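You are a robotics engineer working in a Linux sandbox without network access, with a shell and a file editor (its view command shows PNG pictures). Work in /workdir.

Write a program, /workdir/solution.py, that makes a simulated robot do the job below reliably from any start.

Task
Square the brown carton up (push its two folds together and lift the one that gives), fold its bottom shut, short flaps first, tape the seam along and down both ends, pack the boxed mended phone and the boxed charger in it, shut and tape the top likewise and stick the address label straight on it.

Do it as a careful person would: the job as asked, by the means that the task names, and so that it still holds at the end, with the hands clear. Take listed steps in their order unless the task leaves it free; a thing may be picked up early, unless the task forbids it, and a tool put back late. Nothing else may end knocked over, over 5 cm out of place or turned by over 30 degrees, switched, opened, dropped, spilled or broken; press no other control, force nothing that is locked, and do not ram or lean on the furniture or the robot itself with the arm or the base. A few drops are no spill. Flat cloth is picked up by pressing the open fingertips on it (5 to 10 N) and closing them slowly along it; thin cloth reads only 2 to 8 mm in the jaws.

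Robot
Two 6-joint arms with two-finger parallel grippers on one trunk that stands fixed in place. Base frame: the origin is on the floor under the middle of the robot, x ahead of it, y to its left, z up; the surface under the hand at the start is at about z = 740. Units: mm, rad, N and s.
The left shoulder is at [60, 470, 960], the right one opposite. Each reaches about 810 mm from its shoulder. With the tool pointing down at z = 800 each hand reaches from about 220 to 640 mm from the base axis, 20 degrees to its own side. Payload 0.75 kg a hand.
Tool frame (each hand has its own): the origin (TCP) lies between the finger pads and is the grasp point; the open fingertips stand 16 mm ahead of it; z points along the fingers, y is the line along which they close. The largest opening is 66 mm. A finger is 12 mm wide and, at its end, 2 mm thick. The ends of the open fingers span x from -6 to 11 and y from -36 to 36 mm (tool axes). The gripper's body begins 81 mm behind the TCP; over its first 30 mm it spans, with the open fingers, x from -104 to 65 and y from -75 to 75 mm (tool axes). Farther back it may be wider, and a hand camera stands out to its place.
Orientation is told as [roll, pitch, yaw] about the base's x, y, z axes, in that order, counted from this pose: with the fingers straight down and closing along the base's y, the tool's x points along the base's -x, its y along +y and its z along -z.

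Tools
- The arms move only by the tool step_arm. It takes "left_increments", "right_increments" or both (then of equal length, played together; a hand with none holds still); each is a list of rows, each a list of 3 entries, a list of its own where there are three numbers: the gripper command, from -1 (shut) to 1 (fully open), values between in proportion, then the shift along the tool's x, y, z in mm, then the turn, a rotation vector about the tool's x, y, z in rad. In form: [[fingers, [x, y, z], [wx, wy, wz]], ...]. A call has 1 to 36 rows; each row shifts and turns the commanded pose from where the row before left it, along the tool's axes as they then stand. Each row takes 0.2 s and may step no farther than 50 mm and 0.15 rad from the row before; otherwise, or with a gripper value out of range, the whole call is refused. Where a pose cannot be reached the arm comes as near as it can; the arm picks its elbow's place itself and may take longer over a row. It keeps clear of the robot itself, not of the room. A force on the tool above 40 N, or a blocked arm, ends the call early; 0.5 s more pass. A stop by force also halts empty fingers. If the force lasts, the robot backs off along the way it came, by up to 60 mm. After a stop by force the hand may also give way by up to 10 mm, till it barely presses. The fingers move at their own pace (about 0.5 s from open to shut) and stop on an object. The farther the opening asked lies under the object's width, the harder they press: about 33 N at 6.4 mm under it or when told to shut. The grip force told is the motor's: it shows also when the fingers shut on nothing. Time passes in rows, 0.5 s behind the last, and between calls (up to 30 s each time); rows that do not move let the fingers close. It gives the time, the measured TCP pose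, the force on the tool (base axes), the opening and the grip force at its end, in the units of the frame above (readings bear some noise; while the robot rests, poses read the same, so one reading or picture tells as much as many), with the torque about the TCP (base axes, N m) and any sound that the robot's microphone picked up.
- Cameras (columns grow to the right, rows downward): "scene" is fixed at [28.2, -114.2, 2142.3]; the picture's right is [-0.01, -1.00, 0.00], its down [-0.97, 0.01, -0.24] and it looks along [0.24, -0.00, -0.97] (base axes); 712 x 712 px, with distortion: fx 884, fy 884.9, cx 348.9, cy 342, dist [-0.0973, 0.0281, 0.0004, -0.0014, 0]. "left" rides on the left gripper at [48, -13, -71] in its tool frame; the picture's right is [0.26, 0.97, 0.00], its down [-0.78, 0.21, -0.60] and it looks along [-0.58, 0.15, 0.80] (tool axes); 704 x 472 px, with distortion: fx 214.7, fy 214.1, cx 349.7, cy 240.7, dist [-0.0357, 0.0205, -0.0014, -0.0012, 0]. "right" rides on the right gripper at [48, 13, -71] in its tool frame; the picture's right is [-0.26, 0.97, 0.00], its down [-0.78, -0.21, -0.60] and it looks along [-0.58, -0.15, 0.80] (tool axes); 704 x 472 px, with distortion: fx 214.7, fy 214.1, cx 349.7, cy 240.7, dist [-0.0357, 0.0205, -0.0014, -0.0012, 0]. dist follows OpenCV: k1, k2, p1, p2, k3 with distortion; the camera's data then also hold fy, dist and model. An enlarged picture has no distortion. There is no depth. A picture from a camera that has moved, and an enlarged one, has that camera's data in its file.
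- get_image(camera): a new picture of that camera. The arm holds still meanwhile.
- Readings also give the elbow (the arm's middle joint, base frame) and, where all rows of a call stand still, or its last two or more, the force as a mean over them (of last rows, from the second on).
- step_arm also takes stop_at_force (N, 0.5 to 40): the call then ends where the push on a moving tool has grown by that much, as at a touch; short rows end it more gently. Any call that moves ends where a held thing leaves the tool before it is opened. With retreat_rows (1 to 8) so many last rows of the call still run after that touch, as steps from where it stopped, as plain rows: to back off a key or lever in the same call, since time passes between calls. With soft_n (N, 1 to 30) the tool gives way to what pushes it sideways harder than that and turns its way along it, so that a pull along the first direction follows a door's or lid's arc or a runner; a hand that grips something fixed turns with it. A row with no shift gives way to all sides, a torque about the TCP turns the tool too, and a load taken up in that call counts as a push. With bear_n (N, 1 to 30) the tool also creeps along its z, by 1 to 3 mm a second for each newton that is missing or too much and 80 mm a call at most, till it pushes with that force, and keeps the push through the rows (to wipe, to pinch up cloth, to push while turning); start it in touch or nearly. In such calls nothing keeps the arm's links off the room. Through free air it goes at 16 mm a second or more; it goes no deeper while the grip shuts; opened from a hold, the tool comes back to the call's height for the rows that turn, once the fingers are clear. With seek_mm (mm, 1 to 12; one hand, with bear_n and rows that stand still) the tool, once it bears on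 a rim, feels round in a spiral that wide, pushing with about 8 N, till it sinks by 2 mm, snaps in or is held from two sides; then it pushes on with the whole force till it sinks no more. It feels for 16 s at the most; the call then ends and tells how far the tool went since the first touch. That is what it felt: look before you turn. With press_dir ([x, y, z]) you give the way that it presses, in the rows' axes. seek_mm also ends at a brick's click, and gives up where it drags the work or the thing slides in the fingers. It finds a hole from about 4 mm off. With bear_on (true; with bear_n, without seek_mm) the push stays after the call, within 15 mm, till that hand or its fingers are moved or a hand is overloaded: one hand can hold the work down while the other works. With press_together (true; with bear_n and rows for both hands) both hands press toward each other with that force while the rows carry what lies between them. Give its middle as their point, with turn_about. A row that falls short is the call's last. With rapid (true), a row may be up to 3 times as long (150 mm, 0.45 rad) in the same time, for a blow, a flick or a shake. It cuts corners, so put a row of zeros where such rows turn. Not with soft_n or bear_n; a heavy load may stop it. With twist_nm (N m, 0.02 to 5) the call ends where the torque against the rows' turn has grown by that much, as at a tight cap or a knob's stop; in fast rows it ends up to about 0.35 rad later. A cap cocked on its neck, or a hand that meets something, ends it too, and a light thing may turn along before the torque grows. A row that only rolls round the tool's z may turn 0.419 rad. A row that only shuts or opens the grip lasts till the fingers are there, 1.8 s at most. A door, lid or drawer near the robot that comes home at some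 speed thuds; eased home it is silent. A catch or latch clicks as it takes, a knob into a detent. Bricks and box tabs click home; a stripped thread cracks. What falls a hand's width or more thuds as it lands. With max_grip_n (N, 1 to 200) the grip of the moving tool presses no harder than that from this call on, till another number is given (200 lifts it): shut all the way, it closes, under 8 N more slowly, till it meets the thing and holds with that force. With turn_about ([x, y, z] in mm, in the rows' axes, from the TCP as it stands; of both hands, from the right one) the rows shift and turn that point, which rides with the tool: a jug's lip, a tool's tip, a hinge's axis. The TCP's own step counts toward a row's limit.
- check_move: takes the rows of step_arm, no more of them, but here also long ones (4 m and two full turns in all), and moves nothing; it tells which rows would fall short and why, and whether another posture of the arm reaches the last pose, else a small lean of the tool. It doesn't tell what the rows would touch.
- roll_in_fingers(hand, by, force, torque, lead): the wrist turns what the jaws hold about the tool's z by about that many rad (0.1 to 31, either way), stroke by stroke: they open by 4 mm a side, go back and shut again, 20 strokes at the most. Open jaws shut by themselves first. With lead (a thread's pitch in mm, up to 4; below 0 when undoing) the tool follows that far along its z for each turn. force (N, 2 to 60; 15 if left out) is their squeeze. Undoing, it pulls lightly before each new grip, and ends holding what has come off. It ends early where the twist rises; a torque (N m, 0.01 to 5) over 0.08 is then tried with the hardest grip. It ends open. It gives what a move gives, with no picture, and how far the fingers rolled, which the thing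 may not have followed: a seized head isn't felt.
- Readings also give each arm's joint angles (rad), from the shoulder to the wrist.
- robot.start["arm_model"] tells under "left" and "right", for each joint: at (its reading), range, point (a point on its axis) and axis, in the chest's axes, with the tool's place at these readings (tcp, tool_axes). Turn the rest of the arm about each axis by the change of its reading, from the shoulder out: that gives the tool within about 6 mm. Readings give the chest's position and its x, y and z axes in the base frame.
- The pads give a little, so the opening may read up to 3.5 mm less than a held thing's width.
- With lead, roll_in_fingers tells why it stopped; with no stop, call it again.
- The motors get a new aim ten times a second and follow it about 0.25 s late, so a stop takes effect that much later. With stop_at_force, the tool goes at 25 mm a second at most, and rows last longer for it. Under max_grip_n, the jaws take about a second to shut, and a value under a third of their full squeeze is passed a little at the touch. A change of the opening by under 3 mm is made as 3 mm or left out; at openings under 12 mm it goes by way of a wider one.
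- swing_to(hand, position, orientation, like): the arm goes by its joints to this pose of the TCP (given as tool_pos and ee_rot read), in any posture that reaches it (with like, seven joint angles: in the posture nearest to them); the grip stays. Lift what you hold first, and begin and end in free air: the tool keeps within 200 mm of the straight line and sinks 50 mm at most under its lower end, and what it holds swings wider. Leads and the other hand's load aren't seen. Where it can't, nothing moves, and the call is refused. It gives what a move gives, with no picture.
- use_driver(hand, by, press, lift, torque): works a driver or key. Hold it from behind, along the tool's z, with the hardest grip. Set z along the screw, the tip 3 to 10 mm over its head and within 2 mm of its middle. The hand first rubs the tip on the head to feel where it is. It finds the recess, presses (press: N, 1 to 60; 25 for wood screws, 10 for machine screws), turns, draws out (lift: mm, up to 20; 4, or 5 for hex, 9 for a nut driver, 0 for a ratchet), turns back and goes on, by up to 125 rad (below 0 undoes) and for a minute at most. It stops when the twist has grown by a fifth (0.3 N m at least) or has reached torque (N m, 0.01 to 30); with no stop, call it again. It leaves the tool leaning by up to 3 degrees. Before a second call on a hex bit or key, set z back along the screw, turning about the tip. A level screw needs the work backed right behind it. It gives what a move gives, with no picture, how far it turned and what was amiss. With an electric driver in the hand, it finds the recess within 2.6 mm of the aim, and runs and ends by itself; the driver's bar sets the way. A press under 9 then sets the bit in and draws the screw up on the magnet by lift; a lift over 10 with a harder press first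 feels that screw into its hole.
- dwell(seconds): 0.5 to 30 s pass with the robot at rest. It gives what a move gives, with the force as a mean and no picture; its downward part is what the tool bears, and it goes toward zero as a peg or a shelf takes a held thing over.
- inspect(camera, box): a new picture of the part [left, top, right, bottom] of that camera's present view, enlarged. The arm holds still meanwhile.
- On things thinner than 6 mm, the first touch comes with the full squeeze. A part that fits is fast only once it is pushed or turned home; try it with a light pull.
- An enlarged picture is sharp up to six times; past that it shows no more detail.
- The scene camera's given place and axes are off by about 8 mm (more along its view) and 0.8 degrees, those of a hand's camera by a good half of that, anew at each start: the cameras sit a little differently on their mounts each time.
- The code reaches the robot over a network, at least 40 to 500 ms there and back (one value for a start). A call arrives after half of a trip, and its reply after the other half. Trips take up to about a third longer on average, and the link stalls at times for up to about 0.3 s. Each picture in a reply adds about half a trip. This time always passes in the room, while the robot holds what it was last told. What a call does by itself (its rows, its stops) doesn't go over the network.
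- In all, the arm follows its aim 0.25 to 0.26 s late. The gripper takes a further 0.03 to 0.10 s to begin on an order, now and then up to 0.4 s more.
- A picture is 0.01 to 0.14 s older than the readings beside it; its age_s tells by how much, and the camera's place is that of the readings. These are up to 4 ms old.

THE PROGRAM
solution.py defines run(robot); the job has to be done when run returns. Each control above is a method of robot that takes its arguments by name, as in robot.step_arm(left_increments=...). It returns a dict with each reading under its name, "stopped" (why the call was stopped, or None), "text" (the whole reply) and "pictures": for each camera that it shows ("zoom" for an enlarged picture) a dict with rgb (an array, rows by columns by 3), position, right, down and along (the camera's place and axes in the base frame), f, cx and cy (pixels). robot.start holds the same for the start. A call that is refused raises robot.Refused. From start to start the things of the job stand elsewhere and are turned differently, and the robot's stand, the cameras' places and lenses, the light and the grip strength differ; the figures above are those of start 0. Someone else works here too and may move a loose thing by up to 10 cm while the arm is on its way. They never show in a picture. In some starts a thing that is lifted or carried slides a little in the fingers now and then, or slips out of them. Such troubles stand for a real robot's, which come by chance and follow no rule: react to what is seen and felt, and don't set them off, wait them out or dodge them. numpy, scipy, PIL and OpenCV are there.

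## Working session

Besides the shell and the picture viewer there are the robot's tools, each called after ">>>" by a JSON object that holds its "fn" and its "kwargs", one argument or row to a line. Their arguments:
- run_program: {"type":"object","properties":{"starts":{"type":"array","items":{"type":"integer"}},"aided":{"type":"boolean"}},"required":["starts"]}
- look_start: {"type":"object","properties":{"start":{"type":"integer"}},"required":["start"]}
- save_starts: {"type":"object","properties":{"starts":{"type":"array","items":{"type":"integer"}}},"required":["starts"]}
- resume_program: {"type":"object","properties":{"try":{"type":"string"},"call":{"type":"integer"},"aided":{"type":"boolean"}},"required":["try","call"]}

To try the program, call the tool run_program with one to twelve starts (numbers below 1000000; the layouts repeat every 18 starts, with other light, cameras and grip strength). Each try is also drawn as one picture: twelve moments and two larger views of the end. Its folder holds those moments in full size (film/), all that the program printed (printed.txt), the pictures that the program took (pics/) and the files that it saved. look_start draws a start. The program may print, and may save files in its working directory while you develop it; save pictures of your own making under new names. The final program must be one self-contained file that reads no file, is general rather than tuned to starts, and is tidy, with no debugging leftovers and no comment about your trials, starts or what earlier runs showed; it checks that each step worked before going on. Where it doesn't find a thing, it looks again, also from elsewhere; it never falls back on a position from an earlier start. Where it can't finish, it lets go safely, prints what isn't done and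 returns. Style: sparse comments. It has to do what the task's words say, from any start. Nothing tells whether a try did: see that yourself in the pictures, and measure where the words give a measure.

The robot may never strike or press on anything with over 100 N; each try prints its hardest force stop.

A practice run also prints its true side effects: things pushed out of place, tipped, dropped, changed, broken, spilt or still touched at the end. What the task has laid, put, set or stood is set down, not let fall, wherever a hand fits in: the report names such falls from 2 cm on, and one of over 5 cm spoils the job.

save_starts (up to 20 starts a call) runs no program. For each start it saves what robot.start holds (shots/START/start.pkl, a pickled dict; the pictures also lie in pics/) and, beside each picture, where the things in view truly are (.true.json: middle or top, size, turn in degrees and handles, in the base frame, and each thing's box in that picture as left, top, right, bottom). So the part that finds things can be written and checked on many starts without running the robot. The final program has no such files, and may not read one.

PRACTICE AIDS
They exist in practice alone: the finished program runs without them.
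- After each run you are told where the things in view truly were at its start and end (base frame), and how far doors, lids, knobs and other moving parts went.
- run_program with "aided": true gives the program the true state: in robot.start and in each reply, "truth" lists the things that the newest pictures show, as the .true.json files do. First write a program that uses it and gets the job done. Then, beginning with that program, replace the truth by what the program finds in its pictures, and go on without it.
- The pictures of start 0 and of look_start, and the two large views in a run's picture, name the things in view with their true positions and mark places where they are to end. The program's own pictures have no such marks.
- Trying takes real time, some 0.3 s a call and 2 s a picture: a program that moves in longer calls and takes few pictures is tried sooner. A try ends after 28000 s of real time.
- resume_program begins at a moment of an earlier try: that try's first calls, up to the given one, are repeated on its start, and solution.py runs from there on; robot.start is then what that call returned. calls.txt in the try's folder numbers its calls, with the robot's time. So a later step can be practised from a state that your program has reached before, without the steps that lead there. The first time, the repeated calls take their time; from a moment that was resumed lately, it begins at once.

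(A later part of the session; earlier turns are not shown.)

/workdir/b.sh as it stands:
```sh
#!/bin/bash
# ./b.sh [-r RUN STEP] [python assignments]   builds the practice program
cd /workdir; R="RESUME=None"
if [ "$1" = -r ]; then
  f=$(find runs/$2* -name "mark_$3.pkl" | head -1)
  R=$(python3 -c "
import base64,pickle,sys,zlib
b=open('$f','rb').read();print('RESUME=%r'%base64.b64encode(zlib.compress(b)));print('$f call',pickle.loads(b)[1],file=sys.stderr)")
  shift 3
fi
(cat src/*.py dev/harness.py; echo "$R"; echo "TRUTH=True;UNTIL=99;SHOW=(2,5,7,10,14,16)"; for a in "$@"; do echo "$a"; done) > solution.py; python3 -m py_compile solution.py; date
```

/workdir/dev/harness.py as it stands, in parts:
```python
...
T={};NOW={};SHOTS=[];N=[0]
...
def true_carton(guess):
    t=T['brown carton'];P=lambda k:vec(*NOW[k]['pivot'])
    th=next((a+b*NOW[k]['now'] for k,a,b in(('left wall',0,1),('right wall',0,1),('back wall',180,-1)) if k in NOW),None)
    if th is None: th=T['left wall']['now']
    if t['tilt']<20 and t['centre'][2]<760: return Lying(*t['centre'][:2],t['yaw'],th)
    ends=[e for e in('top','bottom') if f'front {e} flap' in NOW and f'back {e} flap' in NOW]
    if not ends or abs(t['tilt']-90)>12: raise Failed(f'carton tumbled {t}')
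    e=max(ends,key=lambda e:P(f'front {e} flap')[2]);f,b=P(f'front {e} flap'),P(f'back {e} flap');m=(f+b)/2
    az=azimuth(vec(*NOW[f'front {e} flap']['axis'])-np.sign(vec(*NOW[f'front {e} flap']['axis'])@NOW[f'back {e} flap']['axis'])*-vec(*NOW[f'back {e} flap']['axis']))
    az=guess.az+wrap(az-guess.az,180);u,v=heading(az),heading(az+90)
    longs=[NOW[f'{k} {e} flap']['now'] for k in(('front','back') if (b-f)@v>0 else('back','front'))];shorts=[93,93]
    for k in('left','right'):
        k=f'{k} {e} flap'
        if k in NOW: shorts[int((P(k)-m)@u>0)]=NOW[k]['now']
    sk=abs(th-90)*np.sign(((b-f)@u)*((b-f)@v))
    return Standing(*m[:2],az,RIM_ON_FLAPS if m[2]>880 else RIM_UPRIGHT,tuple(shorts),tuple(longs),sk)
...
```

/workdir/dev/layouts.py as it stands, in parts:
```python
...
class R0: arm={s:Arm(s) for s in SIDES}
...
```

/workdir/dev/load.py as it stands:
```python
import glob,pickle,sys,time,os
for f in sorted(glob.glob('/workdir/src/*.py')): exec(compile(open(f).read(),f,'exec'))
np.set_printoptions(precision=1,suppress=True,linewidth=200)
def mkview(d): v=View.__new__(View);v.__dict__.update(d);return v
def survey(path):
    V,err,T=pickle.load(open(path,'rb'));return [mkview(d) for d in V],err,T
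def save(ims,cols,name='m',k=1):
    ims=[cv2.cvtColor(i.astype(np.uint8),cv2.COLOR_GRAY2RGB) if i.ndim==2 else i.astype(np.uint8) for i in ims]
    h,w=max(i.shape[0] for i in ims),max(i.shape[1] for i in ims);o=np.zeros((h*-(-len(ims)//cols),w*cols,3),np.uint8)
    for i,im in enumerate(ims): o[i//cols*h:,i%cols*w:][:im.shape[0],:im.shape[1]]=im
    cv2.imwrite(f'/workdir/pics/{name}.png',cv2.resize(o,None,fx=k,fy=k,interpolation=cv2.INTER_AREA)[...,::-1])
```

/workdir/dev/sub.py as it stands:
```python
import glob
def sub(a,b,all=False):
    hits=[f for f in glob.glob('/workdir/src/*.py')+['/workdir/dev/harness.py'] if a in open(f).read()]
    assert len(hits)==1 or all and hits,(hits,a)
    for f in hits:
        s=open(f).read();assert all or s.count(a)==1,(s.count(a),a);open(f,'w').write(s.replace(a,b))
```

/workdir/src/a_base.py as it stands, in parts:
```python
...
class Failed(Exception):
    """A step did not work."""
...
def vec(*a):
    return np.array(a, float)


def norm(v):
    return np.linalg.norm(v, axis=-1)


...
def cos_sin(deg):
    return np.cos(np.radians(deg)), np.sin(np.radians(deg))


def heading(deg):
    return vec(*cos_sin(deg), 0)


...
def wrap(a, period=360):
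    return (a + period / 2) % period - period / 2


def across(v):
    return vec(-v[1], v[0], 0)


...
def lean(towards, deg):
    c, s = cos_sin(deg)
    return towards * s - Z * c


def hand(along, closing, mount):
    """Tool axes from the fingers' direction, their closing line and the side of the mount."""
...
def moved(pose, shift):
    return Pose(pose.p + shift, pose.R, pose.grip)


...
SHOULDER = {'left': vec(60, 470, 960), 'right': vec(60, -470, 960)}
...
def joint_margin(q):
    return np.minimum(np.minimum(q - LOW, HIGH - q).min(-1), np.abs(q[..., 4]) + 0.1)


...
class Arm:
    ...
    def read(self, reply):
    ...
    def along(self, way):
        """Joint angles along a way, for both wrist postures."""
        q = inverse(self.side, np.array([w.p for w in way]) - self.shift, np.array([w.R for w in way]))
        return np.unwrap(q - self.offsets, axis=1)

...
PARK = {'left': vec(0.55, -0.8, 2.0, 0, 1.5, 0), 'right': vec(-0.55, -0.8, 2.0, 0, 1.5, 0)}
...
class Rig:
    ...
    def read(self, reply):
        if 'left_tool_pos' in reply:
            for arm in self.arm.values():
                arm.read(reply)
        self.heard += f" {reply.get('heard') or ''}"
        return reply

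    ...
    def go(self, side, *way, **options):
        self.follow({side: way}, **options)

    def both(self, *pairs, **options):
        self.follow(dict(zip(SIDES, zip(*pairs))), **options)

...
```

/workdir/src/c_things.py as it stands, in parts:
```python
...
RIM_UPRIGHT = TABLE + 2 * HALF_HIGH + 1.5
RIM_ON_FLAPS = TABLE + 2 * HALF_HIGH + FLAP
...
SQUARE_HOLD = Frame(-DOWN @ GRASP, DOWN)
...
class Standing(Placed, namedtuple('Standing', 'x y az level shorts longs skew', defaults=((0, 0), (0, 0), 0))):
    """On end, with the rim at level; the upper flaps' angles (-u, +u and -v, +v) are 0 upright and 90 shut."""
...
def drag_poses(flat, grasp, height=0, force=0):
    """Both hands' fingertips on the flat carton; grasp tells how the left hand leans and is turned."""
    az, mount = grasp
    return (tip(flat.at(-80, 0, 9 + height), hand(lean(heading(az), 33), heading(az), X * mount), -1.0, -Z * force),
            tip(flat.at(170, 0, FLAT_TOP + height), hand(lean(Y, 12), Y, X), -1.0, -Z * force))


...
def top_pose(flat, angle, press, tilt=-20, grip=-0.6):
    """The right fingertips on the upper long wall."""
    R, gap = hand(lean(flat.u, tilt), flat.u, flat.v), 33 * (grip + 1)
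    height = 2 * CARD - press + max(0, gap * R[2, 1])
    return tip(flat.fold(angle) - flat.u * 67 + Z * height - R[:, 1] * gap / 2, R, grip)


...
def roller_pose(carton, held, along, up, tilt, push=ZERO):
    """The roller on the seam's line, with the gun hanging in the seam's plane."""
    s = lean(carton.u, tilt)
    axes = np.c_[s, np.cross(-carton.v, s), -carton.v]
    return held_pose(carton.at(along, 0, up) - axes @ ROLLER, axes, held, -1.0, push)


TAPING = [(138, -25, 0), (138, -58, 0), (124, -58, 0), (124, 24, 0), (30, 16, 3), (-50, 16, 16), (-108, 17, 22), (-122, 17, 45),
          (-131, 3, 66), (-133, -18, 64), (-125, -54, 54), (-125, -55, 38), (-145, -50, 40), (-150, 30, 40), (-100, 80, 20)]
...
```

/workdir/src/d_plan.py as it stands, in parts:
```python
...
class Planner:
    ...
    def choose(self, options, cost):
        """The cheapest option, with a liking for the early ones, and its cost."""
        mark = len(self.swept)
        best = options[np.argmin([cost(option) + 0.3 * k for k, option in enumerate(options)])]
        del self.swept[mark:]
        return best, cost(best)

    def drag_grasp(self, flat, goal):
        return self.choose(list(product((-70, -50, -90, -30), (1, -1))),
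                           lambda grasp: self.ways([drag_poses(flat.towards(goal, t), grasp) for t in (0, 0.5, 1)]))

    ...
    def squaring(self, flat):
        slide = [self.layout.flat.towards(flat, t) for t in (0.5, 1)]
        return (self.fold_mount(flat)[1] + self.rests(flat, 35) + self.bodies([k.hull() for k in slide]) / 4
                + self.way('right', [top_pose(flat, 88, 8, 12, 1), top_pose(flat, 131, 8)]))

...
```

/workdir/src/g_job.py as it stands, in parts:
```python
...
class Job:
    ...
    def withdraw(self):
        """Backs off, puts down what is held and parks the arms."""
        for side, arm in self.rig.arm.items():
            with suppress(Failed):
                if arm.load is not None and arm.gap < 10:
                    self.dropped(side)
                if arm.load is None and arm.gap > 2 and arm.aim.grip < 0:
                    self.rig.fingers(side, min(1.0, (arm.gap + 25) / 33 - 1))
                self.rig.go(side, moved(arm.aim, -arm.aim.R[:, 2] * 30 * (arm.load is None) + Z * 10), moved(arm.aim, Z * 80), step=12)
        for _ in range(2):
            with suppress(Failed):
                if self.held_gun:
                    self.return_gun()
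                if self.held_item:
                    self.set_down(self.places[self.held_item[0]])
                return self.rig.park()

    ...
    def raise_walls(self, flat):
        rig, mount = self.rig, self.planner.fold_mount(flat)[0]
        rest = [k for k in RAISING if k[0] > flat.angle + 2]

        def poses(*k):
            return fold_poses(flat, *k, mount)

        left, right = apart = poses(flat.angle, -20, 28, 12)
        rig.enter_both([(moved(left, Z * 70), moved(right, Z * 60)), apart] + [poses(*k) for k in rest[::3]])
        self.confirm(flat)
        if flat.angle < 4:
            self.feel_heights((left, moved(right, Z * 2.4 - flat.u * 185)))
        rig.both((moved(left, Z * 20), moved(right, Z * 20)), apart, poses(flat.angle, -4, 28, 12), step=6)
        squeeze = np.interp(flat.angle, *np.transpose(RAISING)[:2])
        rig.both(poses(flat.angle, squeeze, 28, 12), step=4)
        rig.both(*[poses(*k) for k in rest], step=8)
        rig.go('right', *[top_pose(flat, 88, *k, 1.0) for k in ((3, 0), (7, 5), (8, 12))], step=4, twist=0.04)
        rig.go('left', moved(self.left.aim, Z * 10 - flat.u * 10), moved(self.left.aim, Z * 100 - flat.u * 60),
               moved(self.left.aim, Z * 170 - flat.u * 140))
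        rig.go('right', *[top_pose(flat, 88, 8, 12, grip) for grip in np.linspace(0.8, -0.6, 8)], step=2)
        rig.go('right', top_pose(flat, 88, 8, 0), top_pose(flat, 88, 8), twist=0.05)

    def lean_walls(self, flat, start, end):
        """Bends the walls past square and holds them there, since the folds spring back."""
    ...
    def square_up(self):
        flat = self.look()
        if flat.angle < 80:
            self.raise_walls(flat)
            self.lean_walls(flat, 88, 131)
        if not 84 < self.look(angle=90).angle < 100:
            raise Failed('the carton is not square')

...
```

```bash
cd /workdir; python3 - <<'E'
exec(open('/workdir/dev/sub.py').read())
s=open('dev/harness.py').read()
a=s.index("    ends=[e for e in");b=s.index("NAMES={")
s=s[:a]+'''    if abs(t['tilt']-90)>12: raise Failed(f'carton tumbled {t}')
    c=vec(*t['centre']);e='bottom' if c[2]>830 else 'top';w=heading(t['yaw']);n=across(w);n=n*np.sign(n@(vec(*T['inside']['top'])-c))
    cs,sn=cos_sin(th);m=c+n*76.8*sn+w*75*cs;az=guess.az+wrap(t['yaw']-guess.az,180);u,v=heading(az),heading(az+90)
    longs,shorts=list(getattr(guess,'longs',(0,0))),list(getattr(guess,'shorts',(0,0)))
    for k,d,axis,out in(('front',-n,v,longs),('back',n,v,longs),('left',-w,u,shorts),('right',w,u,shorts)):
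        if f'{k} {e} flap' in NOW: out[int(d@axis>0)]=NOW[f'{k} {e} flap']['now']
    return Standing(*m[:2],az,RIM_ON_FLAPS if e=='bottom' else RIM_UPRIGHT,tuple(shorts),tuple(longs),(90-th)*np.sign((w@u)*(n@v)))
'''+s[b:]
open('dev/harness.py','w').write(s)
E
awk '/STEP 2/,/STEP 3/' runs/063_start1/log.txt | cut -c1-150 | grep -v "l\[2[12].* 5[67]" | head -70;  awk '/STEP 2/,/STEP 3/' runs/063_start7/log.txt | cut -c1-150 | grep "l\[.*r\["
```

```text
87 ==== STEP 2 square the carton up
88 SEE carton L(367,-122,-88) th2.0 0.0s
89 step 26 t181 l[364 3 825] e[2 -2 1] F[-3 4 3] Ty0.02 g0.0  
91 step 1 t183 r[221 -567 1136] e[-1 0 -2] F[-1 -1 1] Ty0.04 g66.1  
92 step 12 t186 r[377 -367 833] e[1 -0 0] F[1 -0 2] Ty0.06 g66.1  
96 SEE still_there True 0.1s
97 step 8 t192 l[363 4 763] e[1 -1 1] F[-4 4 3] Ty0.05 g0.0 r[366 -184 782] e[-3 -2 -1] F[-1 -1 2] Ty0.10 g66.1  
98 step 5 t194 l[365 2 756] e[2 -3 7] F[-6 7 12] Ty0.10 g0.0 r[366 -184 775] e[-3 -2 5] F[-5 -5 20] Ty0.25 g66.1  
99 step 1 t195 l[361 7 770] e[-2 2 -4] F[4 -6 -3] Ty-0.07 g0.0 r[370 -181 794] e[1 1 -1] F[-1 -1 -2] Ty-0.05 g66.1  
100 step 36 t203 l[364 2 754] e[1 -0 0] F[-4 7 5] Ty-0.04 g0.0 r[375 -362 773] e[-0 0 1] F[-4 -1 2] Ty0.04 g66.1  
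101 step 1 t204 l[363 -1 754] e[0 -0 0] F[-4 6 2] Ty-0.07 g0.0 r[375 -356 774] e[0 1 1] F[-3 -0 2] Ty0.06 g66.1  
102 step 5 t206 l[367 -5 754] e[3 9 -0] F[-10 24 13] Ty0.06 g0.0 r[376 -352 772] e[2 -15 -0] F[-7 -21 12] Ty0.29 g66.1  
103 step 34 t213 l[365 1 752] e[3 2 1] F[0 2 4] Ty-0.10 g0.0 r[370 -208 915] e[0 -2 -0] F[-5 -5 -1] Ty-0.09 g66.1  
104 step 11 t216 r[371 -198 920] e[1 2 9] F[-5 -5 9] Ty0.08 g65.5  
105 step 9 t219 l[357 138 920] e[-1 -1 -1] F[3 -3 -2] Ty-0.06 g0.0  
106 step 16 t223 r[367 -173 907] e[-2 -0 0] F[-3 -5 -0] Ty-0.07 g13.3  
107 step 12 t226 r[369 -182 906] e[0 -0 -0] F[5 2 -0] Ty0.06 g13.3  
108 step 19 t231 r[365 -78 869] e[-0 1 -1] F[-3 -5 1] Ty0.13 g13.3  
109 dwel 0 t257 l[356 140 924] e[-1 1 3] F[2 -1 -1] Ty-0.02 g0.0 r[366 -75 869] e[1 3 -1] F[-1 -1 1] Ty0.05 g13.3  
110 step 16 t261 r[365 -151 910] e[-3 0 0] F[4 4 -1] Ty-0.07 g13.3  
111 step 9 t263 r[366 -183 929] e[-3 -1 -1] F[2 2 -2] Ty-0.08 g13.3  
112 step 2 t264 r[368 -183 990] e[-1 -1 0] F[0 -1 -3] Ty-0.10 g13.3  
115 step 16 t274 r[219 -567 1138] e[-3 0 0] F[2 -1 3] Ty-0.13 g13.3  
117 SEE carton L(368,-102,-88) th38.0 0.0s
117 FAILED the carton is not square square_up:1343<step:1744
119 step 1 t279 r[221 -566 1137] e[-1 1 -1] F[-2 -0 -0] Ty-0.05 g38.3  
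120 step 8 t281 r[222 -569 1217] e[0 -1 -1] F[-2 -0 -5] Ty-0.15 g38.3  
123 step 3 t285 r[223 -569 1142] e[1 -2 4] F[2 -2 2] Ty0.07 g38.3  
125 SEE carton L(368,-102,-88) th38.0 0.0s
126 step 25 t293 l[365 25 825] e[1 -0 1] F[-4 5 1] Ty0.04 g0.0  
128 step 1 t295 r[222 -568 1137] e[0 -0 -2] F[1 0 2] Ty0.09 g66.1  
129 step 12 t298 r[374 -315 919] e[-1 0 -1] F[1 -0 2] Ty0.08 g66.1  
133 SEE still_there True 0.0s
134 step 15 t305 l[364 19 754] e[0 -0 0] F[-4 4 2] Ty-0.08 g0.0 r[377 -305 858] e[1 0 -2] F[-4 -2 1] Ty0.09 g66.1  
135 step 3 t306 l[364 15 754] e[0 4 -0] F[-10 20 12] Ty-0.07 g0.0 r[379 -300 859] e[4 -6 -1] F[-4 -9 5] Ty0.01 g66.1  
136 step 19 t311 l[364 21 752] e[0 1 1] F[-2 4 5] Ty-0.07 g0.0 r[372 -187 914] e[1 -1 -2] F[-3 -5 0] Ty-0.08 g66.1  
137 step 11 t314 r[373 -178 919] e[2 2 8] F[-5 -5 8] Ty0.09 g65.5  
138 step 9 t316 l[358 157 920] e[-1 -2 -1] F[4 -2 -3] Ty-0.10 g0.0  
139 step 16 t320 r[371 -152 914] e[2 1 8] F[-4 -6 10] Ty-0.03 g13.0  
140 step 12 t324 r[372 -161 915] e[2 1 9] F[3 2 7] Ty0.14 g13.3  
141 step 19 t328 r[368 -55 873] e[1 3 3] F[-3 -3 3] Ty0.13 g13.3  
142 dwel 0 t354 l[357 160 925] e[-2 1 3] F[2 -1 -1] Ty0.00 g0.0 r[368 -53 871] e[1 5 1] F[-2 -1 4] Ty0.06 g13.3  
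143 step 16 t358 r[368 -128 912] e[-2 2 3] F[4 3 0] Ty-0.03 g13.3  
144 step 9 t361 r[369 -162 928] e[-1 -0 -1] F[5 3 -2] Ty-0.05 g13.6  
145 step 2 t362 r[370 -162 989] e[0 -0 -1] F[-0 1 -2] Ty-0.05 g13.6  
148 step 17 t371 r[220 -567 1139] e[-2 1 1] F[2 -0 3] Ty-0.17 g13.6  
150 SEE carton L(364,-104,-89) th92.7 0.0s
150 DONE L(364,-104,-89) th92.7
150 ==== STEP 3 stand it bottom up
100 step 8 t169 l[380 2 762] e[-0 -1 0] F[-4 4 2] Ty0.09 g0.0 r[373 -187 781] e[-4 -2 -2] F[-2 -2 2] Ty0.13 g65.8  
101 step 5 t171 l[382 0 758] e[1 -3 9] F[-9 13 16] Ty-0.04 g0.0 r[375 -186 777] e[-2 -1 7] F[-6 -6 21] Ty0.31 g66.1  
102 step 1 t172 l[378 4 772] e[-2 1 -2] F[4 -5 -4] Ty-0.10 g0.0 r[376 -185 794] e[-1 -0 -1] F[0 -2 -3] Ty-0.12 g65.8  
103 step 36 t180 l[380 -0 755] e[-0 1 0] F[-4 5 2] Ty-0.12 g0.0 r[374 -365 772] e[0 -0 -1] F[-4 -0 3] Ty0.13 g65.8  
104 step 1 t180 l[380 -3 754] e[-0 1 0] F[-4 6 2] Ty-0.11 g0.0 r[375 -361 772] e[1 -1 -1] F[-4 -1 3] Ty0.13 g65.8  
105 step 5 t182 l[385 -8 755] e[6 9 0] F[-8 22 10] Ty-0.10 g0.0 r[376 -355 771] e[1 -15 -2] F[-8 -19 10] Ty0.27 g66.1  
106 step 34 t190 l[382 -2 752] e[2 2 0] F[2 1 2] Ty-0.13 g0.0 r[378 -210 915] e[1 -2 -1] F[-5 -6 -1] Ty-0.12 g66.1  
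112 dwel 0 t232 l[379 139 924] e[-3 2 3] F[1 -0 -2] Ty-0.02 g0.0 r[381 -78 872] e[2 3 2] F[-2 -2 3] Ty0.01 g13.3  
```

```bash
cd /workdir; python3 - <<'E'
exec(open('/workdir/dev/sub.py').read())
sub('''        rig.go('right', *[top_pose(flat, 88, 8, 12, grip) for grip in np.linspace(0.8, -0.6, 8)], step=2)
        rig.go('right', top_pose(flat, 88, 8, 0), top_pose(flat, 88, 8), twist=0.05)''',
'''        rig.go('right', top_pose(flat, 100, 10, 12, 1.0), step=6)
        rig.go('right', *[top_pose(flat, 100, 10, 12, grip) for grip in np.linspace(0.8, -0.6, 8)], step=2)
        rig.go('right', top_pose(flat, 100, 10, 0), top_pose(flat, 100, 10), twist=0.05)''')
sub("self.lean_walls(flat, 88, 131)","self.lean_walls(flat, 100, 131)")
sub("[top_pose(flat, 88, 8, 12, 1), top_pose(flat, 131, 8)]","[top_pose(flat, 100, 10, 12, 1), top_pose(flat, 131, 8)]")
sub('''        rig.both((moved(left, Z * 20), moved(right, Z * 20)), apart, poses(flat.angle, -4, 28, 12), step=6)''',
'''        rig.both((moved(left, Z * 20), moved(right, Z * 20)))
        rig.both(apart, poses(flat.angle, -4, 28, 12), step=6)''')
sub('''            with suppress(Failed):
                if arm.load is not None and arm.gap < 10:''','''            if np.allclose(arm.q_aim, PARK[side]):
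                continue
            with suppress(Failed):
                if arm.load is not None and arm.gap < 10:''')
sub("arm.gap > 2 and arm.aim.grip < 0:","arm.gap > 2 and arm.aim.grip == -1:")
sub('''    def drag_grasp(self, flat, goal):
        return self.choose(list(product((-70, -50, -90, -30), (1, -1))),''','''    def drag_grasp(self, flat, goal):
        return self.choose([(az, tilt, mount) for tilt, az, mount in product((33, 45), (-70, -50, -90), (1, -1))],''')
sub("    az, mount = grasp\n","    az, tilt, mount = grasp\n")
sub("hand(lean(heading(az), 33), heading(az), X * mount)","hand(lean(heading(az), tilt), heading(az), X * mount)")
E
python3 -W ignore dev/fake2.py 12 2 & python3 -W ignore dev/fake2.py 13; wait; ./b.sh
```

```text
13 121s 56c cpu8  FAILED 2 the right arm cannot reach [335.  10. 904.] rows:321<play:335<follow:367<go:370<raise_walls:234<square_up:249
12 1069s 443c cpu15 
2 122s 57c cpu6  FAILED 2 the right arm cannot reach [345.   5. 903.] rows:321<play:335<follow:367<go:370<raise_walls:234<square_up:249
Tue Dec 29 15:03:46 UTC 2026
```

>>> {"fn": "run_program", "kwargs": {
  "starts": [1,7],
  "aided": true
}}

```text
start 1: the program ran to its end; ended at 1244 s after 601 calls; force stops 0; side effects: none; picture: runs/064_start1/film.png
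truly, at the start (base frame, mm): brown carton middle [366.0, -156.0, 742.0], turned -73.0 degrees; boxed mended phone middle [498.0, 192.0, 765.0], turned -75.0 degrees; brown carton inside top [324.0, -169.0, 818.0], turned -73.0 degrees; boxed charger middle [375.0, 31.0, 755.0], turned -5.0 degrees; address label middle [611.0, 122.0, 815.0], turned -112.0 degrees; brown carton left wall middle [356.0, -122.0, 748.0], turned to 2.0 degrees (shut 90.0, open 0.0); brown carton back wall middle [410.0, -299.0, 751.0], turned to 178.0 degrees (shut 90.0, open 0.0); brown carton left bottom flap middle [275.0, -147.0, 748.0], turned to 0.0 degrees (shut 90.0, open 0.0); brown carton front bottom flap middle [281.0, -182.0, 742.0], turned to 0.0 degrees (shut 90.0, open 0.0); brown carton left top flap middle [437.0, -97.0, 748.0], turned to 0.0 degrees (shut 90.0, open 0.0); brown carton front top flap middle [451.0, -130.0, 742.0], turned to 0.0 degrees (shut 90.0, open 0.0); brown carton back bottom flap middle [325.0, -325.0, 751.0], turned to 0.0 degrees (shut 90.0, open 0.0); brown carton back top flap middle [495.0, -273.0, 751.0], turned to 0.0 degrees (shut 90.0, open 0.0); label feeder middle [635.0, 112.0, 777.0], turned -112.0 degrees; grey caddy middle [441.0, 390.0, 764.0], turned -90.0 degrees; red tape gun middle [444.0, -521.0, 769.0], turned 10.0 degrees
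truly, at the end (base frame, mm): brown carton middle [395.0, -230.0, 792.0], turned 179.0 degrees; address label middle [393.0, -128.0, 845.0], turned -96.0 degrees; orange press pad middle [365.0, -704.0, 767.0], turned -90.0 degrees; press pad rest middle [365.0, -704.0, 752.0], turned -90.0 degrees; red tape gun middle [444.0, -522.0, 769.0], turned 11.0 degrees; red dust blower middle [500.0, 555.0, 800.0], turned -90.0 degrees
truly, parts that move: brown carton left wall turns from 90 (shut) to 0 (open) degrees: 2 at the start, 2 to 135 on the way, 87.7 at the end; brown carton back wall turns from 90 (shut) to 0 (open) degrees: 178 at the start, 45 to 178 on the way, 92.3 at the end; brown carton left bottom flap turns from 90 (shut) to 0 (open) degrees: 0 at the start, 0 to 154.5 on the way, 89.7 at the end; brown carton front bottom flap turns from 90 (shut) to 0 (open) degrees: 0 at the start, -1.3 to 90.4 on the way, 90 at the end; brown carton left top flap turns from 90 (shut) to 0 (open) degrees: 0 at the start, 0 to 153.7 on the way, 93.1 at the end; brown carton front top flap turns from 90 (shut) to 0 (open) degrees: 0 at the start, -43.6 to 90.4 on the way, 90.3 at the end; brown carton back bottom flap turns from 90 (shut) to 0 (open) degrees: 0 at the start, 0 to 90.4 on the way, 90 at the end; brown carton back top flap turns from 90 (shut) to 0 (open) degrees: 0 at the start, -40 to 90.4 on the way, 90.4 at the end
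2 L(368,-126,-89) th93.0
5 S(376,-156,0) z916 s[93 93] l[-1 0] k2.6
7 S(374,-150,0) z916 s[93 93] l[90 90] k2.3
10 S(367,9,90) z842 s[0 0] l[-20 -20] k-2.3
   charger at [-40 -2 762] 1.0 0
   phone at [18 -3 771] -1.0 5
14 S(395,-155,-2) z842 s[93 93] l[-19 -20] k-2.3
16 S(394,-152,-2) z842 s[93 93] l[90 90] k-2.3
   label [-1 25 2] skew -5.0 0 [844.0, 845.0]
calls 601 cpu 24

start 7: the program ran to its end; ended at 1220 s after 691 calls; force stops 0; side effects: none; picture: runs/064_start7/film.png
truly, at the start (base frame, mm): brown carton middle [362.0, -165.0, 742.0], turned -84.0 degrees; boxed mended phone middle [337.0, 72.0, 765.0], turned 77.0 degrees; brown carton inside top [318.0, -170.0, 818.0], turned -84.0 degrees; boxed charger middle [447.0, 110.0, 755.0], turned 86.0 degrees; address label middle [548.0, 79.0, 815.0], turned -94.0 degrees; brown carton back wall middle [377.0, -314.0, 751.0], turned to 178.0 degrees (shut 90.0, open 0.0); brown carton left wall middle [358.0, -130.0, 748.0], turned to 2.0 degrees (shut 90.0, open 0.0); brown carton front bottom flap middle [274.0, -174.0, 742.0], turned to 0.0 degrees (shut 90.0, open 0.0); brown carton left bottom flap middle [274.0, -139.0, 748.0], turned to 0.0 degrees (shut 90.0, open 0.0); brown carton back bottom flap middle [289.0, -323.0, 751.0], turned to 0.0 degrees (shut 90.0, open 0.0); brown carton front top flap middle [450.0, -156.0, 742.0], turned to 0.0 degrees (shut 90.0, open 0.0); brown carton left top flap middle [443.0, -122.0, 748.0], turned to 0.0 degrees (shut 90.0, open 0.0); brown carton back top flap middle [465.0, -305.0, 751.0], turned to 0.0 degrees (shut 90.0, open 0.0); red tape gun middle [444.0, -521.0, 769.0], turned 10.0 degrees; label feeder middle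 [574.0, 77.0, 777.0], turned -94.0 degrees; leaflet middle [771.0, -209.0, 873.0], turned -85.0 degrees
truly, at the end (base frame, mm): brown carton middle [408.0, -239.0, 792.0], turned 178.0 degrees; address label middle [408.0, -133.0, 846.0], turned -96.0 degrees; orange press pad middle [365.0, -704.0, 767.0], turned -90.0 degrees; press pad rest middle [365.0, -704.0, 752.0], turned -90.0 degrees; red tape gun middle [438.0, -524.0, 769.0], turned 11.0 degrees; red dust blower middle [500.0, 555.0, 800.0], turned -90.0 degrees
truly, parts that move: brown carton back wall turns from 90 (shut) to 0 (open) degrees: 178 at the start, 45 to 178 on the way, 92.1 at the end; brown carton left wall turns from 90 (shut) to 0 (open) degrees: 2 at the start, 2 to 135 on the way, 87.9 at the end; brown carton front bottom flap turns from 90 (shut) to 0 (open) degrees: 0 at the start, -0.8 to 90.5 on the way, 90 at the end; brown carton left bottom flap turns from 90 (shut) to 0 (open) degrees: 0 at the start, 0 to 154.9 on the way, 89.7 at the end; brown carton back bottom flap turns from 90 (shut) to 0 (open) degrees: 0 at the start, 0 to 90.4 on the way, 90 at the end; brown carton front top flap turns from 90 (shut) to 0 (open) degrees: 0 at the start, -48.8 to 90.4 on the way, 90.3 at the end; brown carton left top flap turns from 90 (shut) to 0 (open) degrees: 0 at the start, 0 to 153.6 on the way, 92.9 at the end; brown carton back top flap turns from 90 (shut) to 0 (open) degrees: 0 at the start, -36.2 to 90.4 on the way, 90.3 at the end
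  @37 step 1 Trying again: the phone has been moved
2 L(381,-132,-93) th92.6
5 S(374,-155,-1) z916 s[93 93] l[-1 0] k2.6
  @268 step 7 Trying again: the right arm cannot reach [  80. -142. 1027.]
7 S(382,-137,6) z916 s[93 93] l[90 90] k2.2
10 S(359,-4,90) z842 s[0 0] l[-20 -20] k-2.2
   charger at [-43 4 762] -1.0 0
   phone at [16 0 771] -1.0 5
14 S(407,-160,-3) z842 s[93 93] l[-20 -20] k-2.2
16 S(409,-159,-3) z842 s[93 93] l[90 90] k-2.1
   label [-1 29 4] skew -4.0 0 [844.0, 847.0]
calls 691 cpu 24
```

View /workdir/runs/064_start1/film.png

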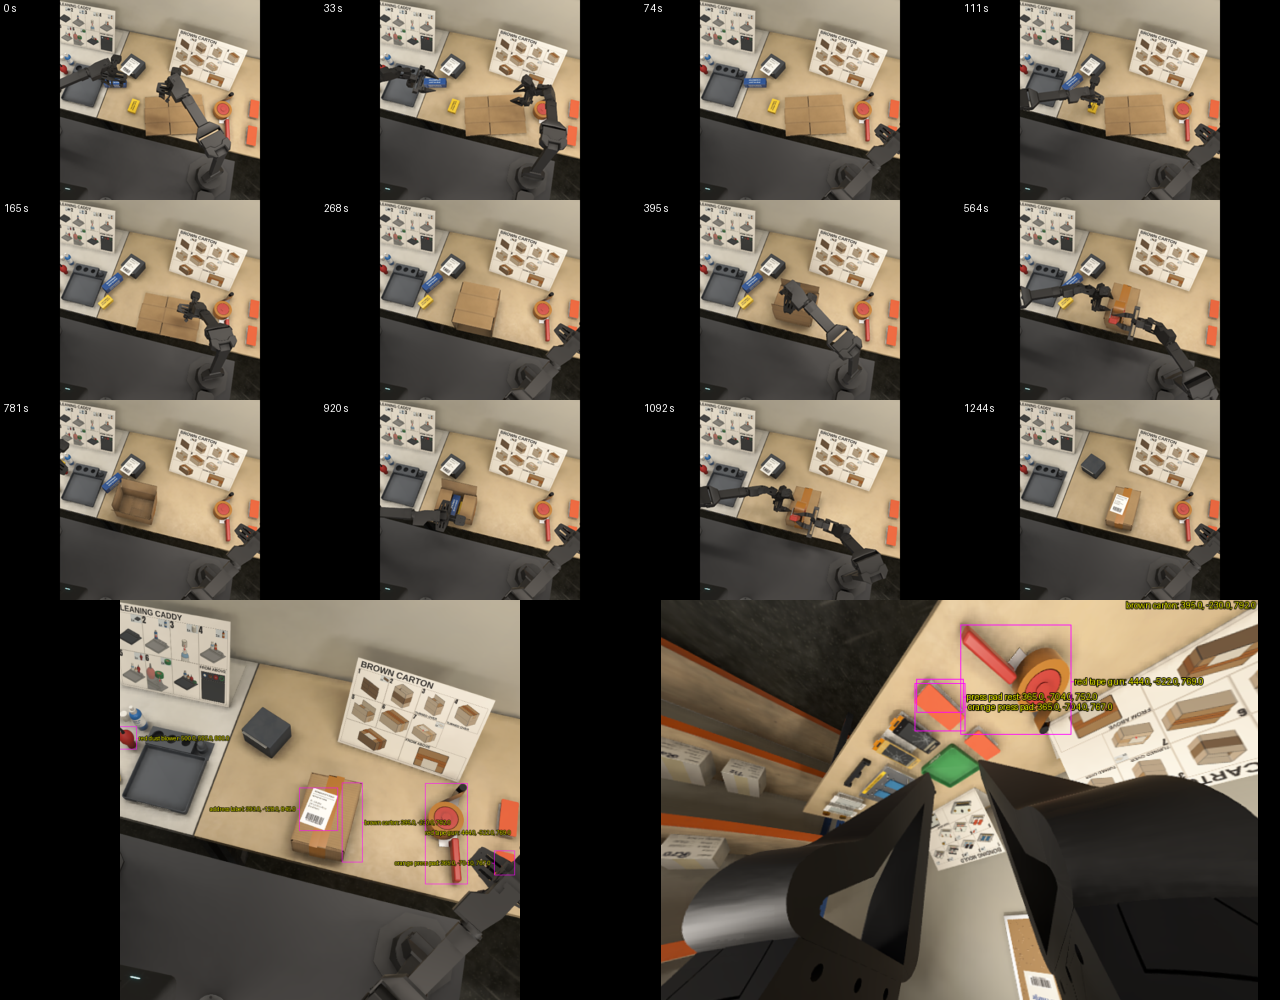

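```bash
cd /workdir; awk '/STEP 7/,/STEP 8/' runs/064_start1/log.txt | cut -c1-100 | sed 's/ step//; s/ t[0-9]* / /' | grep -v SEE; echo; awk '/STEP 7/,/STEP 8/' runs/064_start7/log.txt | cut -c1-190 | grep -B12 -A25 FAILED | sed 's/ step//; s/ t[0-9]* / /'
```

```text
198 ==== STEP 7 tape the bottom
201 1 r[221 -567 1138] e[-1 1 -1] F[-2 0 2] Ty0.04 g65.8  
202 11 r[406 -546 851] e[-0 -1 2] F[1 -0 2] Ty0.12 g65.8  
206 6 r[405 -544 768] e[-1 1 -1] F[1 -1 2] Ty0.10 g65.8  
207 1 r[405 -544 767] e[-1 1 -2] F[-0 2 5] Ty-0.21 g21.8  
208 15 r[445 -515 871] e[-2 -0 -4] F[1 0 -1] Ty0.09 g21.8  
209 20 r[467 -413 1101] e[-1 -1 -7] F[0 -0 -8] Ty0.12 g21.8  
210 gun in hand [-0 4 2] [0 -2 -1]
211 1 l[224 568 1138] e[-1 -0 -2] F[-0 -0 1] Ty0.11 g65.5  
212 36 l[320 -148 995] e[-0 -2 2] F[-2 9 -2] Ty-0.01 g65.5  
217 8 l[319 -144 936] e[-1 2 1] F[1 -4 16] Ty0.12 g65.2  
218 4 r[544 -397 1121] e[-1 -1 -2] F[-5 1 -4] Ty0.07 g21.8  
219 4 r[613 -388 1120] e[-1 -1 -2] F[-6 0 -4] Ty-0.02 g21.8  
220 4 r[673 -378 1094] e[2 1 -2] F[-7 -2 -2] Ty-0.12 g21.8  
221 3 r[708 -369 1057] e[1 1 -4] F[-8 0 -3] Ty-0.17 g21.8  
222 4 r[672 -280 1090] e[2 2 2] F[1 1 -9] Ty0.09 g21.8  
223 4 r[621 -208 1096] e[2 2 3] F[-0 1 -8] Ty0.09 g21.8  
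224 4 r[566 -159 1084] e[1 1 4] F[0 0 -7] Ty0.12 g21.8  
225 1 r[552 -150 1078] e[-0 2 3] F[0 0 -8] Ty0.14 g21.8  
227 gun in hand [-1 4 0] [0 -1 -1]
228 4 r[545 -151 1040] e[-3 0 -2] F[2 -0 -2] Ty0.10 g21.8  
229 2 r[530 -151 1044] e[-1 1 1] F[9 2 -7] Ty-0.02 g21.8  
230 2 r[520 -152 1043] e[6 -1 -1] F[12 1 -7] Ty-0.78 g21.8  
231 1 r[507 -153 1043] e[7 -1 -1] F[12 1 -6] Ty-0.82 g22.6  
232 4 r[506 -151 1060] e[6 -1 -2] F[6 0 -8] Ty-0.75 g22.6 rip 
233 4 r[506 -151 1080] e[6 -1 -1] F[5 -1 -9] Ty-0.71 g22.6 rip 
234 4 r[506 -151 1099] e[5 -0 -1] F[6 -1 -8] Ty-0.72 g22.6 rip 
235 4 r[526 -151 1099] e[-0 -1 -1] F[-6 -1 -4] Ty0.01 g21.8  
236 4 r[530 -151 1118] e[1 -1 3] F[1 0 -8] Ty0.12 g21.8  
237 4 r[521 -150 1127] e[-0 0 2] F[8 1 -4] Ty0.07 g21.8  
238 2 r[513 -151 1126] e[-0 -1 2] F[8 2 -5] Ty0.09 g21.8  
239 gun in hand [-2 1 -0] [-0 -1 1]
240 1 r[513 -151 1128] e[1 -0 2] F[1 -1 -7] Ty0.11 g21.8  
241 4 r[504 -151 1115] e[-2 -0 -3] F[8 1 -1] Ty0.16 g21.8 rip 
242 4 r[483 -151 1115] e[-1 -0 -3] F[6 1 1] Ty0.12 g21.8 rip 
243 4 r[461 -150 1115] e[-1 -0 -3] F[7 1 -0] Ty0.13 g21.8 rip 
244 4 r[439 -151 1115] e[-0 -1 -3] F[7 1 0] Ty0.09 g21.8 rip 
245 2 r[428 -151 1115] e[0 -1 -3] F[6 1 0] Ty0.10 g21.8 rip 
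246 23 l[350 -88 936] e[-3 0 1] F[4 -4 21] Ty-0.04 g65.5  
247 4 r[397 -151 1117] e[1 -1 -3] F[6 1 1] Ty0.04 g21.8 rip 
248 4 r[366 -152 1117] e[1 -1 -3] F[5 2 -0] Ty0.05 g21.8 rip 
249 4 r[335 -152 1117] e[1 -2 -3] F[6 2 0] Ty0.03 g21.8 rip 
250 4 r[304 -151 1116] e[1 -1 -3] F[6 1 1] Ty-0.06 g21.8 rip 
251 4 r[275 -151 1115] e[1 -1 -3] F[6 2 2] Ty-0.13 g21.8 rip 
252 4 r[247 -151 1114] e[0 -2 -3] F[5 2 1] Ty-0.04 g21.8 rip 
253 3 r[227 -151 1113] e[1 -3 -3] F[4 1 -0] Ty-0.08 g21.8 rip 
254 4 r[215 -151 1115] e[-2 1 1] F[5 3 -4] Ty0.14 g21.8  
255 4 r[196 -152 1109] e[-2 -0 2] F[5 2 -5] Ty0.21 g21.8  
256 4 r[178 -151 1103] e[-3 1 2] F[5 2 -4] Ty0.19 g21.8  
257 4 r[161 -152 1097] e[-2 0 2] F[5 3 -4] Ty0.22 g21.8  
258 4 r[143 -152 1089] e[-1 0 2] F[4 3 -5] Ty0.23 g21.8  
259 4 r[130 -150 1070] e[-2 -0 -4] F[-0 0 -1] Ty0.27 g21.8  
260 4 r[115 -151 1057] e[-4 0 -3] F[0 -0 -2] Ty0.26 g21.8  
261 4 r[103 -150 1041] e[-3 1 -4] F[-1 -0 -1] Ty0.32 g21.8  
262 4 r[90 -151 1026] e[-1 0 -3] F[0 -1 -0] Ty0.28 g21.8  
263 4 r[85 -151 1010] e[-1 0 -5] F[1 1 1] Ty0.30 g21.8  
264 gun in hand [-2 2 -1] [-0 -1 0]
265 2 r[89 -151 1008] e[-2 -1 -2] F[-1 -1 -0] Ty0.32 g21.8  
266 4 r[100 -149 1012] e[-4 5 0] F[-8 -3 0] Ty0.57 g21.8 rip 
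267 4 r[111 -149 1004] e[-2 2 -1] F[-6 -4 -0] Ty0.59 g21.8 rip 
268 3 r[124 -149 999] e[-2 3 -1] F[-7 -3 0] Ty0.59 g21.8  
269 3 r[139 -149 1013] e[-1 2 2] F[-1 -1 -11] Ty0.56 g21.8  
270 2 r[149 -149 1021] e[-1 2 3] F[-2 1 -10] Ty0.50 g21.8  
271 2 r[157 -149 1027] e[-2 2 4] F[-5 1 -8] Ty0.63 g21.8 snap 
272 4 r[133 -150 1042] e[-1 2 4] F[1 0 -9] Ty0.27 g21.8  
273 4 r[126 -151 1077] e[-1 2 4] F[2 0 -9] Ty0.22 g21.8  
274 4 r[120 -150 1112] e[-1 2 3] F[2 1 -7] Ty0.22 g21.8  
275 6 l[353 -88 973] e[0 0 -2] F[0 -0 -3] Ty-0.04 g65.5  
276 28 l[225 567 1140] e[1 -1 0] F[3 0 3] Ty-0.10 g65.5  
278 4 r[117 -143 1176] e[0 1 1] F[-3 -3 -6] Ty0.08 g21.8  
279 4 r[116 -151 1237] e[1 0 2] F[-2 -3 -5] Ty0.04 g21.8  
280 4 r[115 -173 1287] e[-1 1 2] F[-3 -2 -5] Ty-0.07 g21.8  
281 3 r[117 -197 1315] e[1 1 1] F[-4 -2 -5] Ty-0.10 g21.8  
282 4 r[214 -182 1275] e[2 2 -1] F[-4 -4 -6] Ty0.05 g21.8  
283 4 r[317 -215 1229] e[-0 -0 1] F[-4 -2 -6] Ty0.08 g21.8  
284 4 r[410 -292 1172] e[-0 0 1] F[-5 1 -4] Ty0.14 g21.8  
285 4 r[468 -409 1108] e[0 0 -1] F[-4 2 -5] Ty0.12 g21.8  
287 gun in hand [-2 4 6] [0 -4 -1]
288 4 r[452 -427 1072] e[-5 0 -3] F[-0 1 -2] Ty0.16 g21.8  
289 4 r[436 -451 1028] e[-3 -1 -2] F[-4 3 -3] Ty0.19 g21.8  
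290 4 r[432 -470 976] e[-2 0 -4] F[-5 2 -3] Ty0.21 g21.8  
291 4 r[430 -492 924] e[-3 -2 -4] F[-4 2 -2] Ty0.34 g21.8  
292 4 r[439 -509 883] e[-3 0 -3] F[-6 3 -2] Ty0.23 g21.8  
293 1 r[442 -513 874] e[-4 0 -3] F[-5 3 -2] Ty0.20 g21.8  
294 15 r[405 -548 767] e[1 -1 1] F[-1 1 1] Ty-0.20 g21.8  
295 1 r[405 -548 767] e[0 -1 1] F[2 -0 -0] Ty0.07 g66.1  
296 3 r[406 -549 857] e[2 -2 0] F[-0 1 -3] Ty-0.07 g66.1  
297 11 r[223 -567 1138] e[1 1 0] F[1 -1 3] Ty-0.09 g66.1  
300 DONE S(374,-150,0) z916 s[93 93] l[90 90] k2.3
300 ==== STEP 8 turn it over

257 4 r[483 -156 1124] e[0 -1 -2] F[8 1 2] Ty0.13 g21.8 rip 
258 4 r[460 -156 1124] e[0 -0 -2] F[8 1 2] Ty0.11 g21.8 rip 
259 4 r[439 -154 1124] e[1 -0 -2] F[7 -0 2] Ty0.13 g21.8 rip 
260 2 r[427 -155 1124] e[1 -0 -2] F[7 1 1] Ty0.12 g21.8 rip 
261 23 l[352 -89 936] e[-2 1 1] F[3 -1 17] Ty-0.26 g66.1  
262 4 r[396 -154 1125] e[1 -1 -2] F[6 2 2] Ty0.04 g21.8 rip 
263 4 r[364 -153 1125] e[0 -1 -2] F[6 1 1] Ty-0.03 g21.8 rip 
264 4 r[334 -152 1125] e[2 -1 -2] F[6 2 2] Ty-0.07 g21.8 rip 
265 4 r[303 -151 1123] e[2 -2 -3] F[6 2 1] Ty-0.06 g21.8 rip 
266 4 r[274 -149 1122] e[2 -2 -2] F[5 2 2] Ty-0.13 g21.8 rip 
267 4 r[246 -149 1121] e[2 -2 -3] F[5 2 1] Ty-0.12 g21.8 rip 
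268 3 r[225 -148 1120] e[2 -2 -3] F[5 3 2] Ty-0.18 g21.8 rip 
268 FAILED the right arm cannot reach [  80. -142. 1027.] rows:321<play:1623<follow:367<go:370<roll:1475<tape_near_end:1498<tape:1521<step:1744
269 11 l[355 -91 1014] e[0 -0 -0] F[-4 7 -2] Ty-0.03 g65.8  
270 4 r[222 -148 1158] e[-3 -1 1] F[1 1 -8] Ty0.21 g21.8  
271 4 r[221 -147 1205] e[-4 -0 2] F[1 1 -7] Ty0.23 g21.8  
272 28 l[215 571 1136] e[0 0 1] F[3 1 3] Ty-0.11 g65.8 snap 
274 4 r[329 -189 1180] e[-1 -1 -1] F[-7 0 -6] Ty0.23 g21.8  
275 4 r[418 -279 1150] e[-1 -2 -1] F[-6 1 -6] Ty0.15 g21.8  
276 4 r[466 -409 1115] e[-0 -2 -1] F[-5 2 -4] Ty0.15 g21.8  
278 gun in hand [-10 1 -4] [0 -0 -1]
278 SEE held_gun  0.0s
279 4 r[452 -424 1081] e[-4 -0 -3] F[1 0 -2] Ty0.18 g21.8  
280 4 r[433 -445 1034] e[-5 -0 -4] F[0 1 -2] Ty0.23 g21.8  
281 4 r[427 -466 983] e[-4 -1 -4] F[-5 3 -3] Ty0.28 g21.8  
282 4 r[425 -487 930] e[-3 -1 -5] F[-4 1 -2] Ty0.33 g21.8  
283 4 r[433 -505 887] e[-4 -0 -4] F[-6 3 -3] Ty0.28 g21.8  
284 1 r[436 -510 877] e[-3 -1 -3] F[-5 4 -3] Ty0.24 g21.8  
285 16 r[396 -547 767] e[0 0 2] F[-4 2 24] Ty0.31 g21.8  
286 1 r[396 -547 768] e[0 0 4] F[2 0 1] Ty0.17 g66.1  
287 3 r[396 -548 854] e[0 -1 0] F[-1 1 -3] Ty-0.12 g66.1  
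288 10 r[225 -569 1142] e[1 -0 2] F[0 0 -3] Ty-0.12 g66.1  
290 SEE carton S(381,-139,6) z916 s[93 93] l[90 90] k2.2 0.0s
291 SEE gun  0.0s
292 11 r[400 -551 849] e[-0 -2 -0] F[0 -0 3] Ty0.17 g66.1  
295 SEE gun_still_there True 0.0s
296 6 r[400 -549 768] e[-1 0 -1] F[2 0 2] Ty0.13 g66.1  
297 1 r[400 -549 767] e[-0 0 -2] F[-0 0 6] Ty0.04 g21.8  
```

```bash
cd /workdir; cat > /tmp/a.py <<'E'
exec(open('/workdir/dev/layouts.py').read().split("if __name__")[0])
np.set_printoptions(precision=2)
a=R0.arm['right']
for c in (Standing(374,-155,-1,RIM_ON_FLAPS),Standing(395,-160,-2,RIM_UPRIGHT),Standing(374,-155,4,RIM_ON_FLAPS),Standing(374,-155,-6,RIM_ON_FLAPS),Standing(400,-135,0,RIM_ON_FLAPS)):
    way=[roller_pose(c,SQUARE_HOLD,*k) for k in TAPING]
    q=max(a.along(way),key=lambda q:joint_margin(q).min());print(c[:4])
    for k,qq,w in zip(TAPING,q,way):
        if k[0] in(138,-131,-133,-125) and k[1]!=-25: print('  ',k,qq,round(joint_margin(qq),2),round(norm((w.p-SHOULDER['right'])[:2])))
E
python3 /tmp/a.py; grep "gun in hand\|SEE carton" runs/064_start7/log.txt | sed -n 8,22p
```

```text
(374, -155, -1, 916.5)
   (138, -58, 0) [0.23 0.62 1.39 1.68 1.35 1.12] 0.6 577
   (-131, 3, 66) [ 1.36 -0.41  2.88  2.89  0.91 -1.  ] 0.16 321
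   (-133, -18, 64) [ 1.34 -0.31  2.9   2.9   1.03 -0.99] 0.16 321
   (-125, -54, 54) [ 1.12 -0.2   2.88  2.67  1.15 -0.74] 0.23 325
   (-125, -55, 38) [ 0.88 -0.29  2.77  2.35  1.08 -0.22] 0.33 335
(395, -160, -2, 842.5)
   (138, -58, 0) [0.21 0.8  1.33 1.7  1.37 1.  ] 0.42 591
   (-131, 3, 66) [ 1.22  0.14  2.91  2.83  1.48 -1.12] 0.19 324
   (-133, -18, 64) [ 1.21  0.26  2.9   2.82  1.59 -1.12] 0.2 324
   (-125, -54, 54) [ 1.01  0.34  2.85  2.62  1.62 -0.97] 0.25 329
   (-125, -55, 38) [ 0.79  0.16  2.78  2.38  1.43 -0.53] 0.32 341
(374, -155, 4, 916.5)
   (138, -58, 0) [0.25 0.69 1.26 1.64 1.4  1.18] 0.53 585
   (-131, 3, 66) [ 1.14 -0.49  2.93  2.52  0.96 -0.76] 0.18 297
   (-133, -18, 64) [ 1.13 -0.38  2.95  2.55  1.08 -0.81] 0.16 297
   (-125, -54, 54) [ 0.92 -0.23  2.91  2.36  1.23 -0.62] 0.2 304
   (-125, -55, 38) [ 0.71 -0.29  2.77  2.11  1.2  -0.11] 0.33 318
(374, -155, -6, 916.5)
   (138, -58, 0) [0.21 0.56 1.5  1.72 1.3  1.06] 0.66 568
   (-131, 3, 66) [ 1.5  -0.31  2.8   3.19  0.92 -1.18] -0.13 346
   (-133, -18, 64) [ 1.49 -0.22  2.82  3.17  1.03 -1.13] -0.12 346
   (-125, -54, 54) [ 1.29 -0.15  2.83  2.95  1.11 -0.86] 0.11 347
   (-125, -55, 38) [ 1.03 -0.26  2.75  2.61  0.99 -0.35] 0.35 353
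(400, -135, 0, 916.5)
   (138, -58, 0) [0.26 0.74 1.17 1.66 1.33 1.22] 0.48 611
   (-131, 3, 66) [ 1.18 -0.31  2.8   2.67  0.98 -0.87] 0.3 340
   (-133, -18, 64) [ 1.17 -0.22  2.82  2.68  1.08 -0.89] 0.28 340
   (-125, -54, 54) [ 1.   -0.11  2.79  2.52  1.18 -0.68] 0.32 346
   (-125, -55, 38) [ 0.81 -0.18  2.67  2.27  1.12 -0.18] 0.43 359
179 SEE carton S(382,-116,-91) z916 s[93 93] l[0 0] k2.6 0.0s
180 SEE carton S(382,-116,-91) z916 s[93 93] l[0 0] k2.6 0.0s
194 SEE carton S(374,-155,-1) z916 s[93 93] l[-1 0] k2.6 0.0s
195 SEE carton S(374,-155,-1) z916 s[93 93] l[-1 0] k2.6 0.0s
212 SEE carton S(373,-156,-2) z916 s[93 93] l[53 53] k2.1 0.0s
213 SEE carton S(373,-156,-2) z916 s[93 93] l[53 53] k2.1 0.0s
224 gun in hand [-6 1 -3] [0 -1 -1]
241 gun in hand [-7 1 -5] [0 -0 -0]
254 gun in hand [-10 1 -5] [0 0 0]
278 gun in hand [-10 1 -4] [0 -0 -1]
290 SEE carton S(381,-139,6) z916 s[93 93] l[90 90] k2.2 0.0s
300 gun in hand [-5 1 -7] [-0 0 -0]
317 gun in hand [-7 1 -7] [-0 0 -0]
329 gun in hand [-8 1 -7] [0 1 0]
355 gun in hand [-7 3 -3] [-0 0 -0]
```

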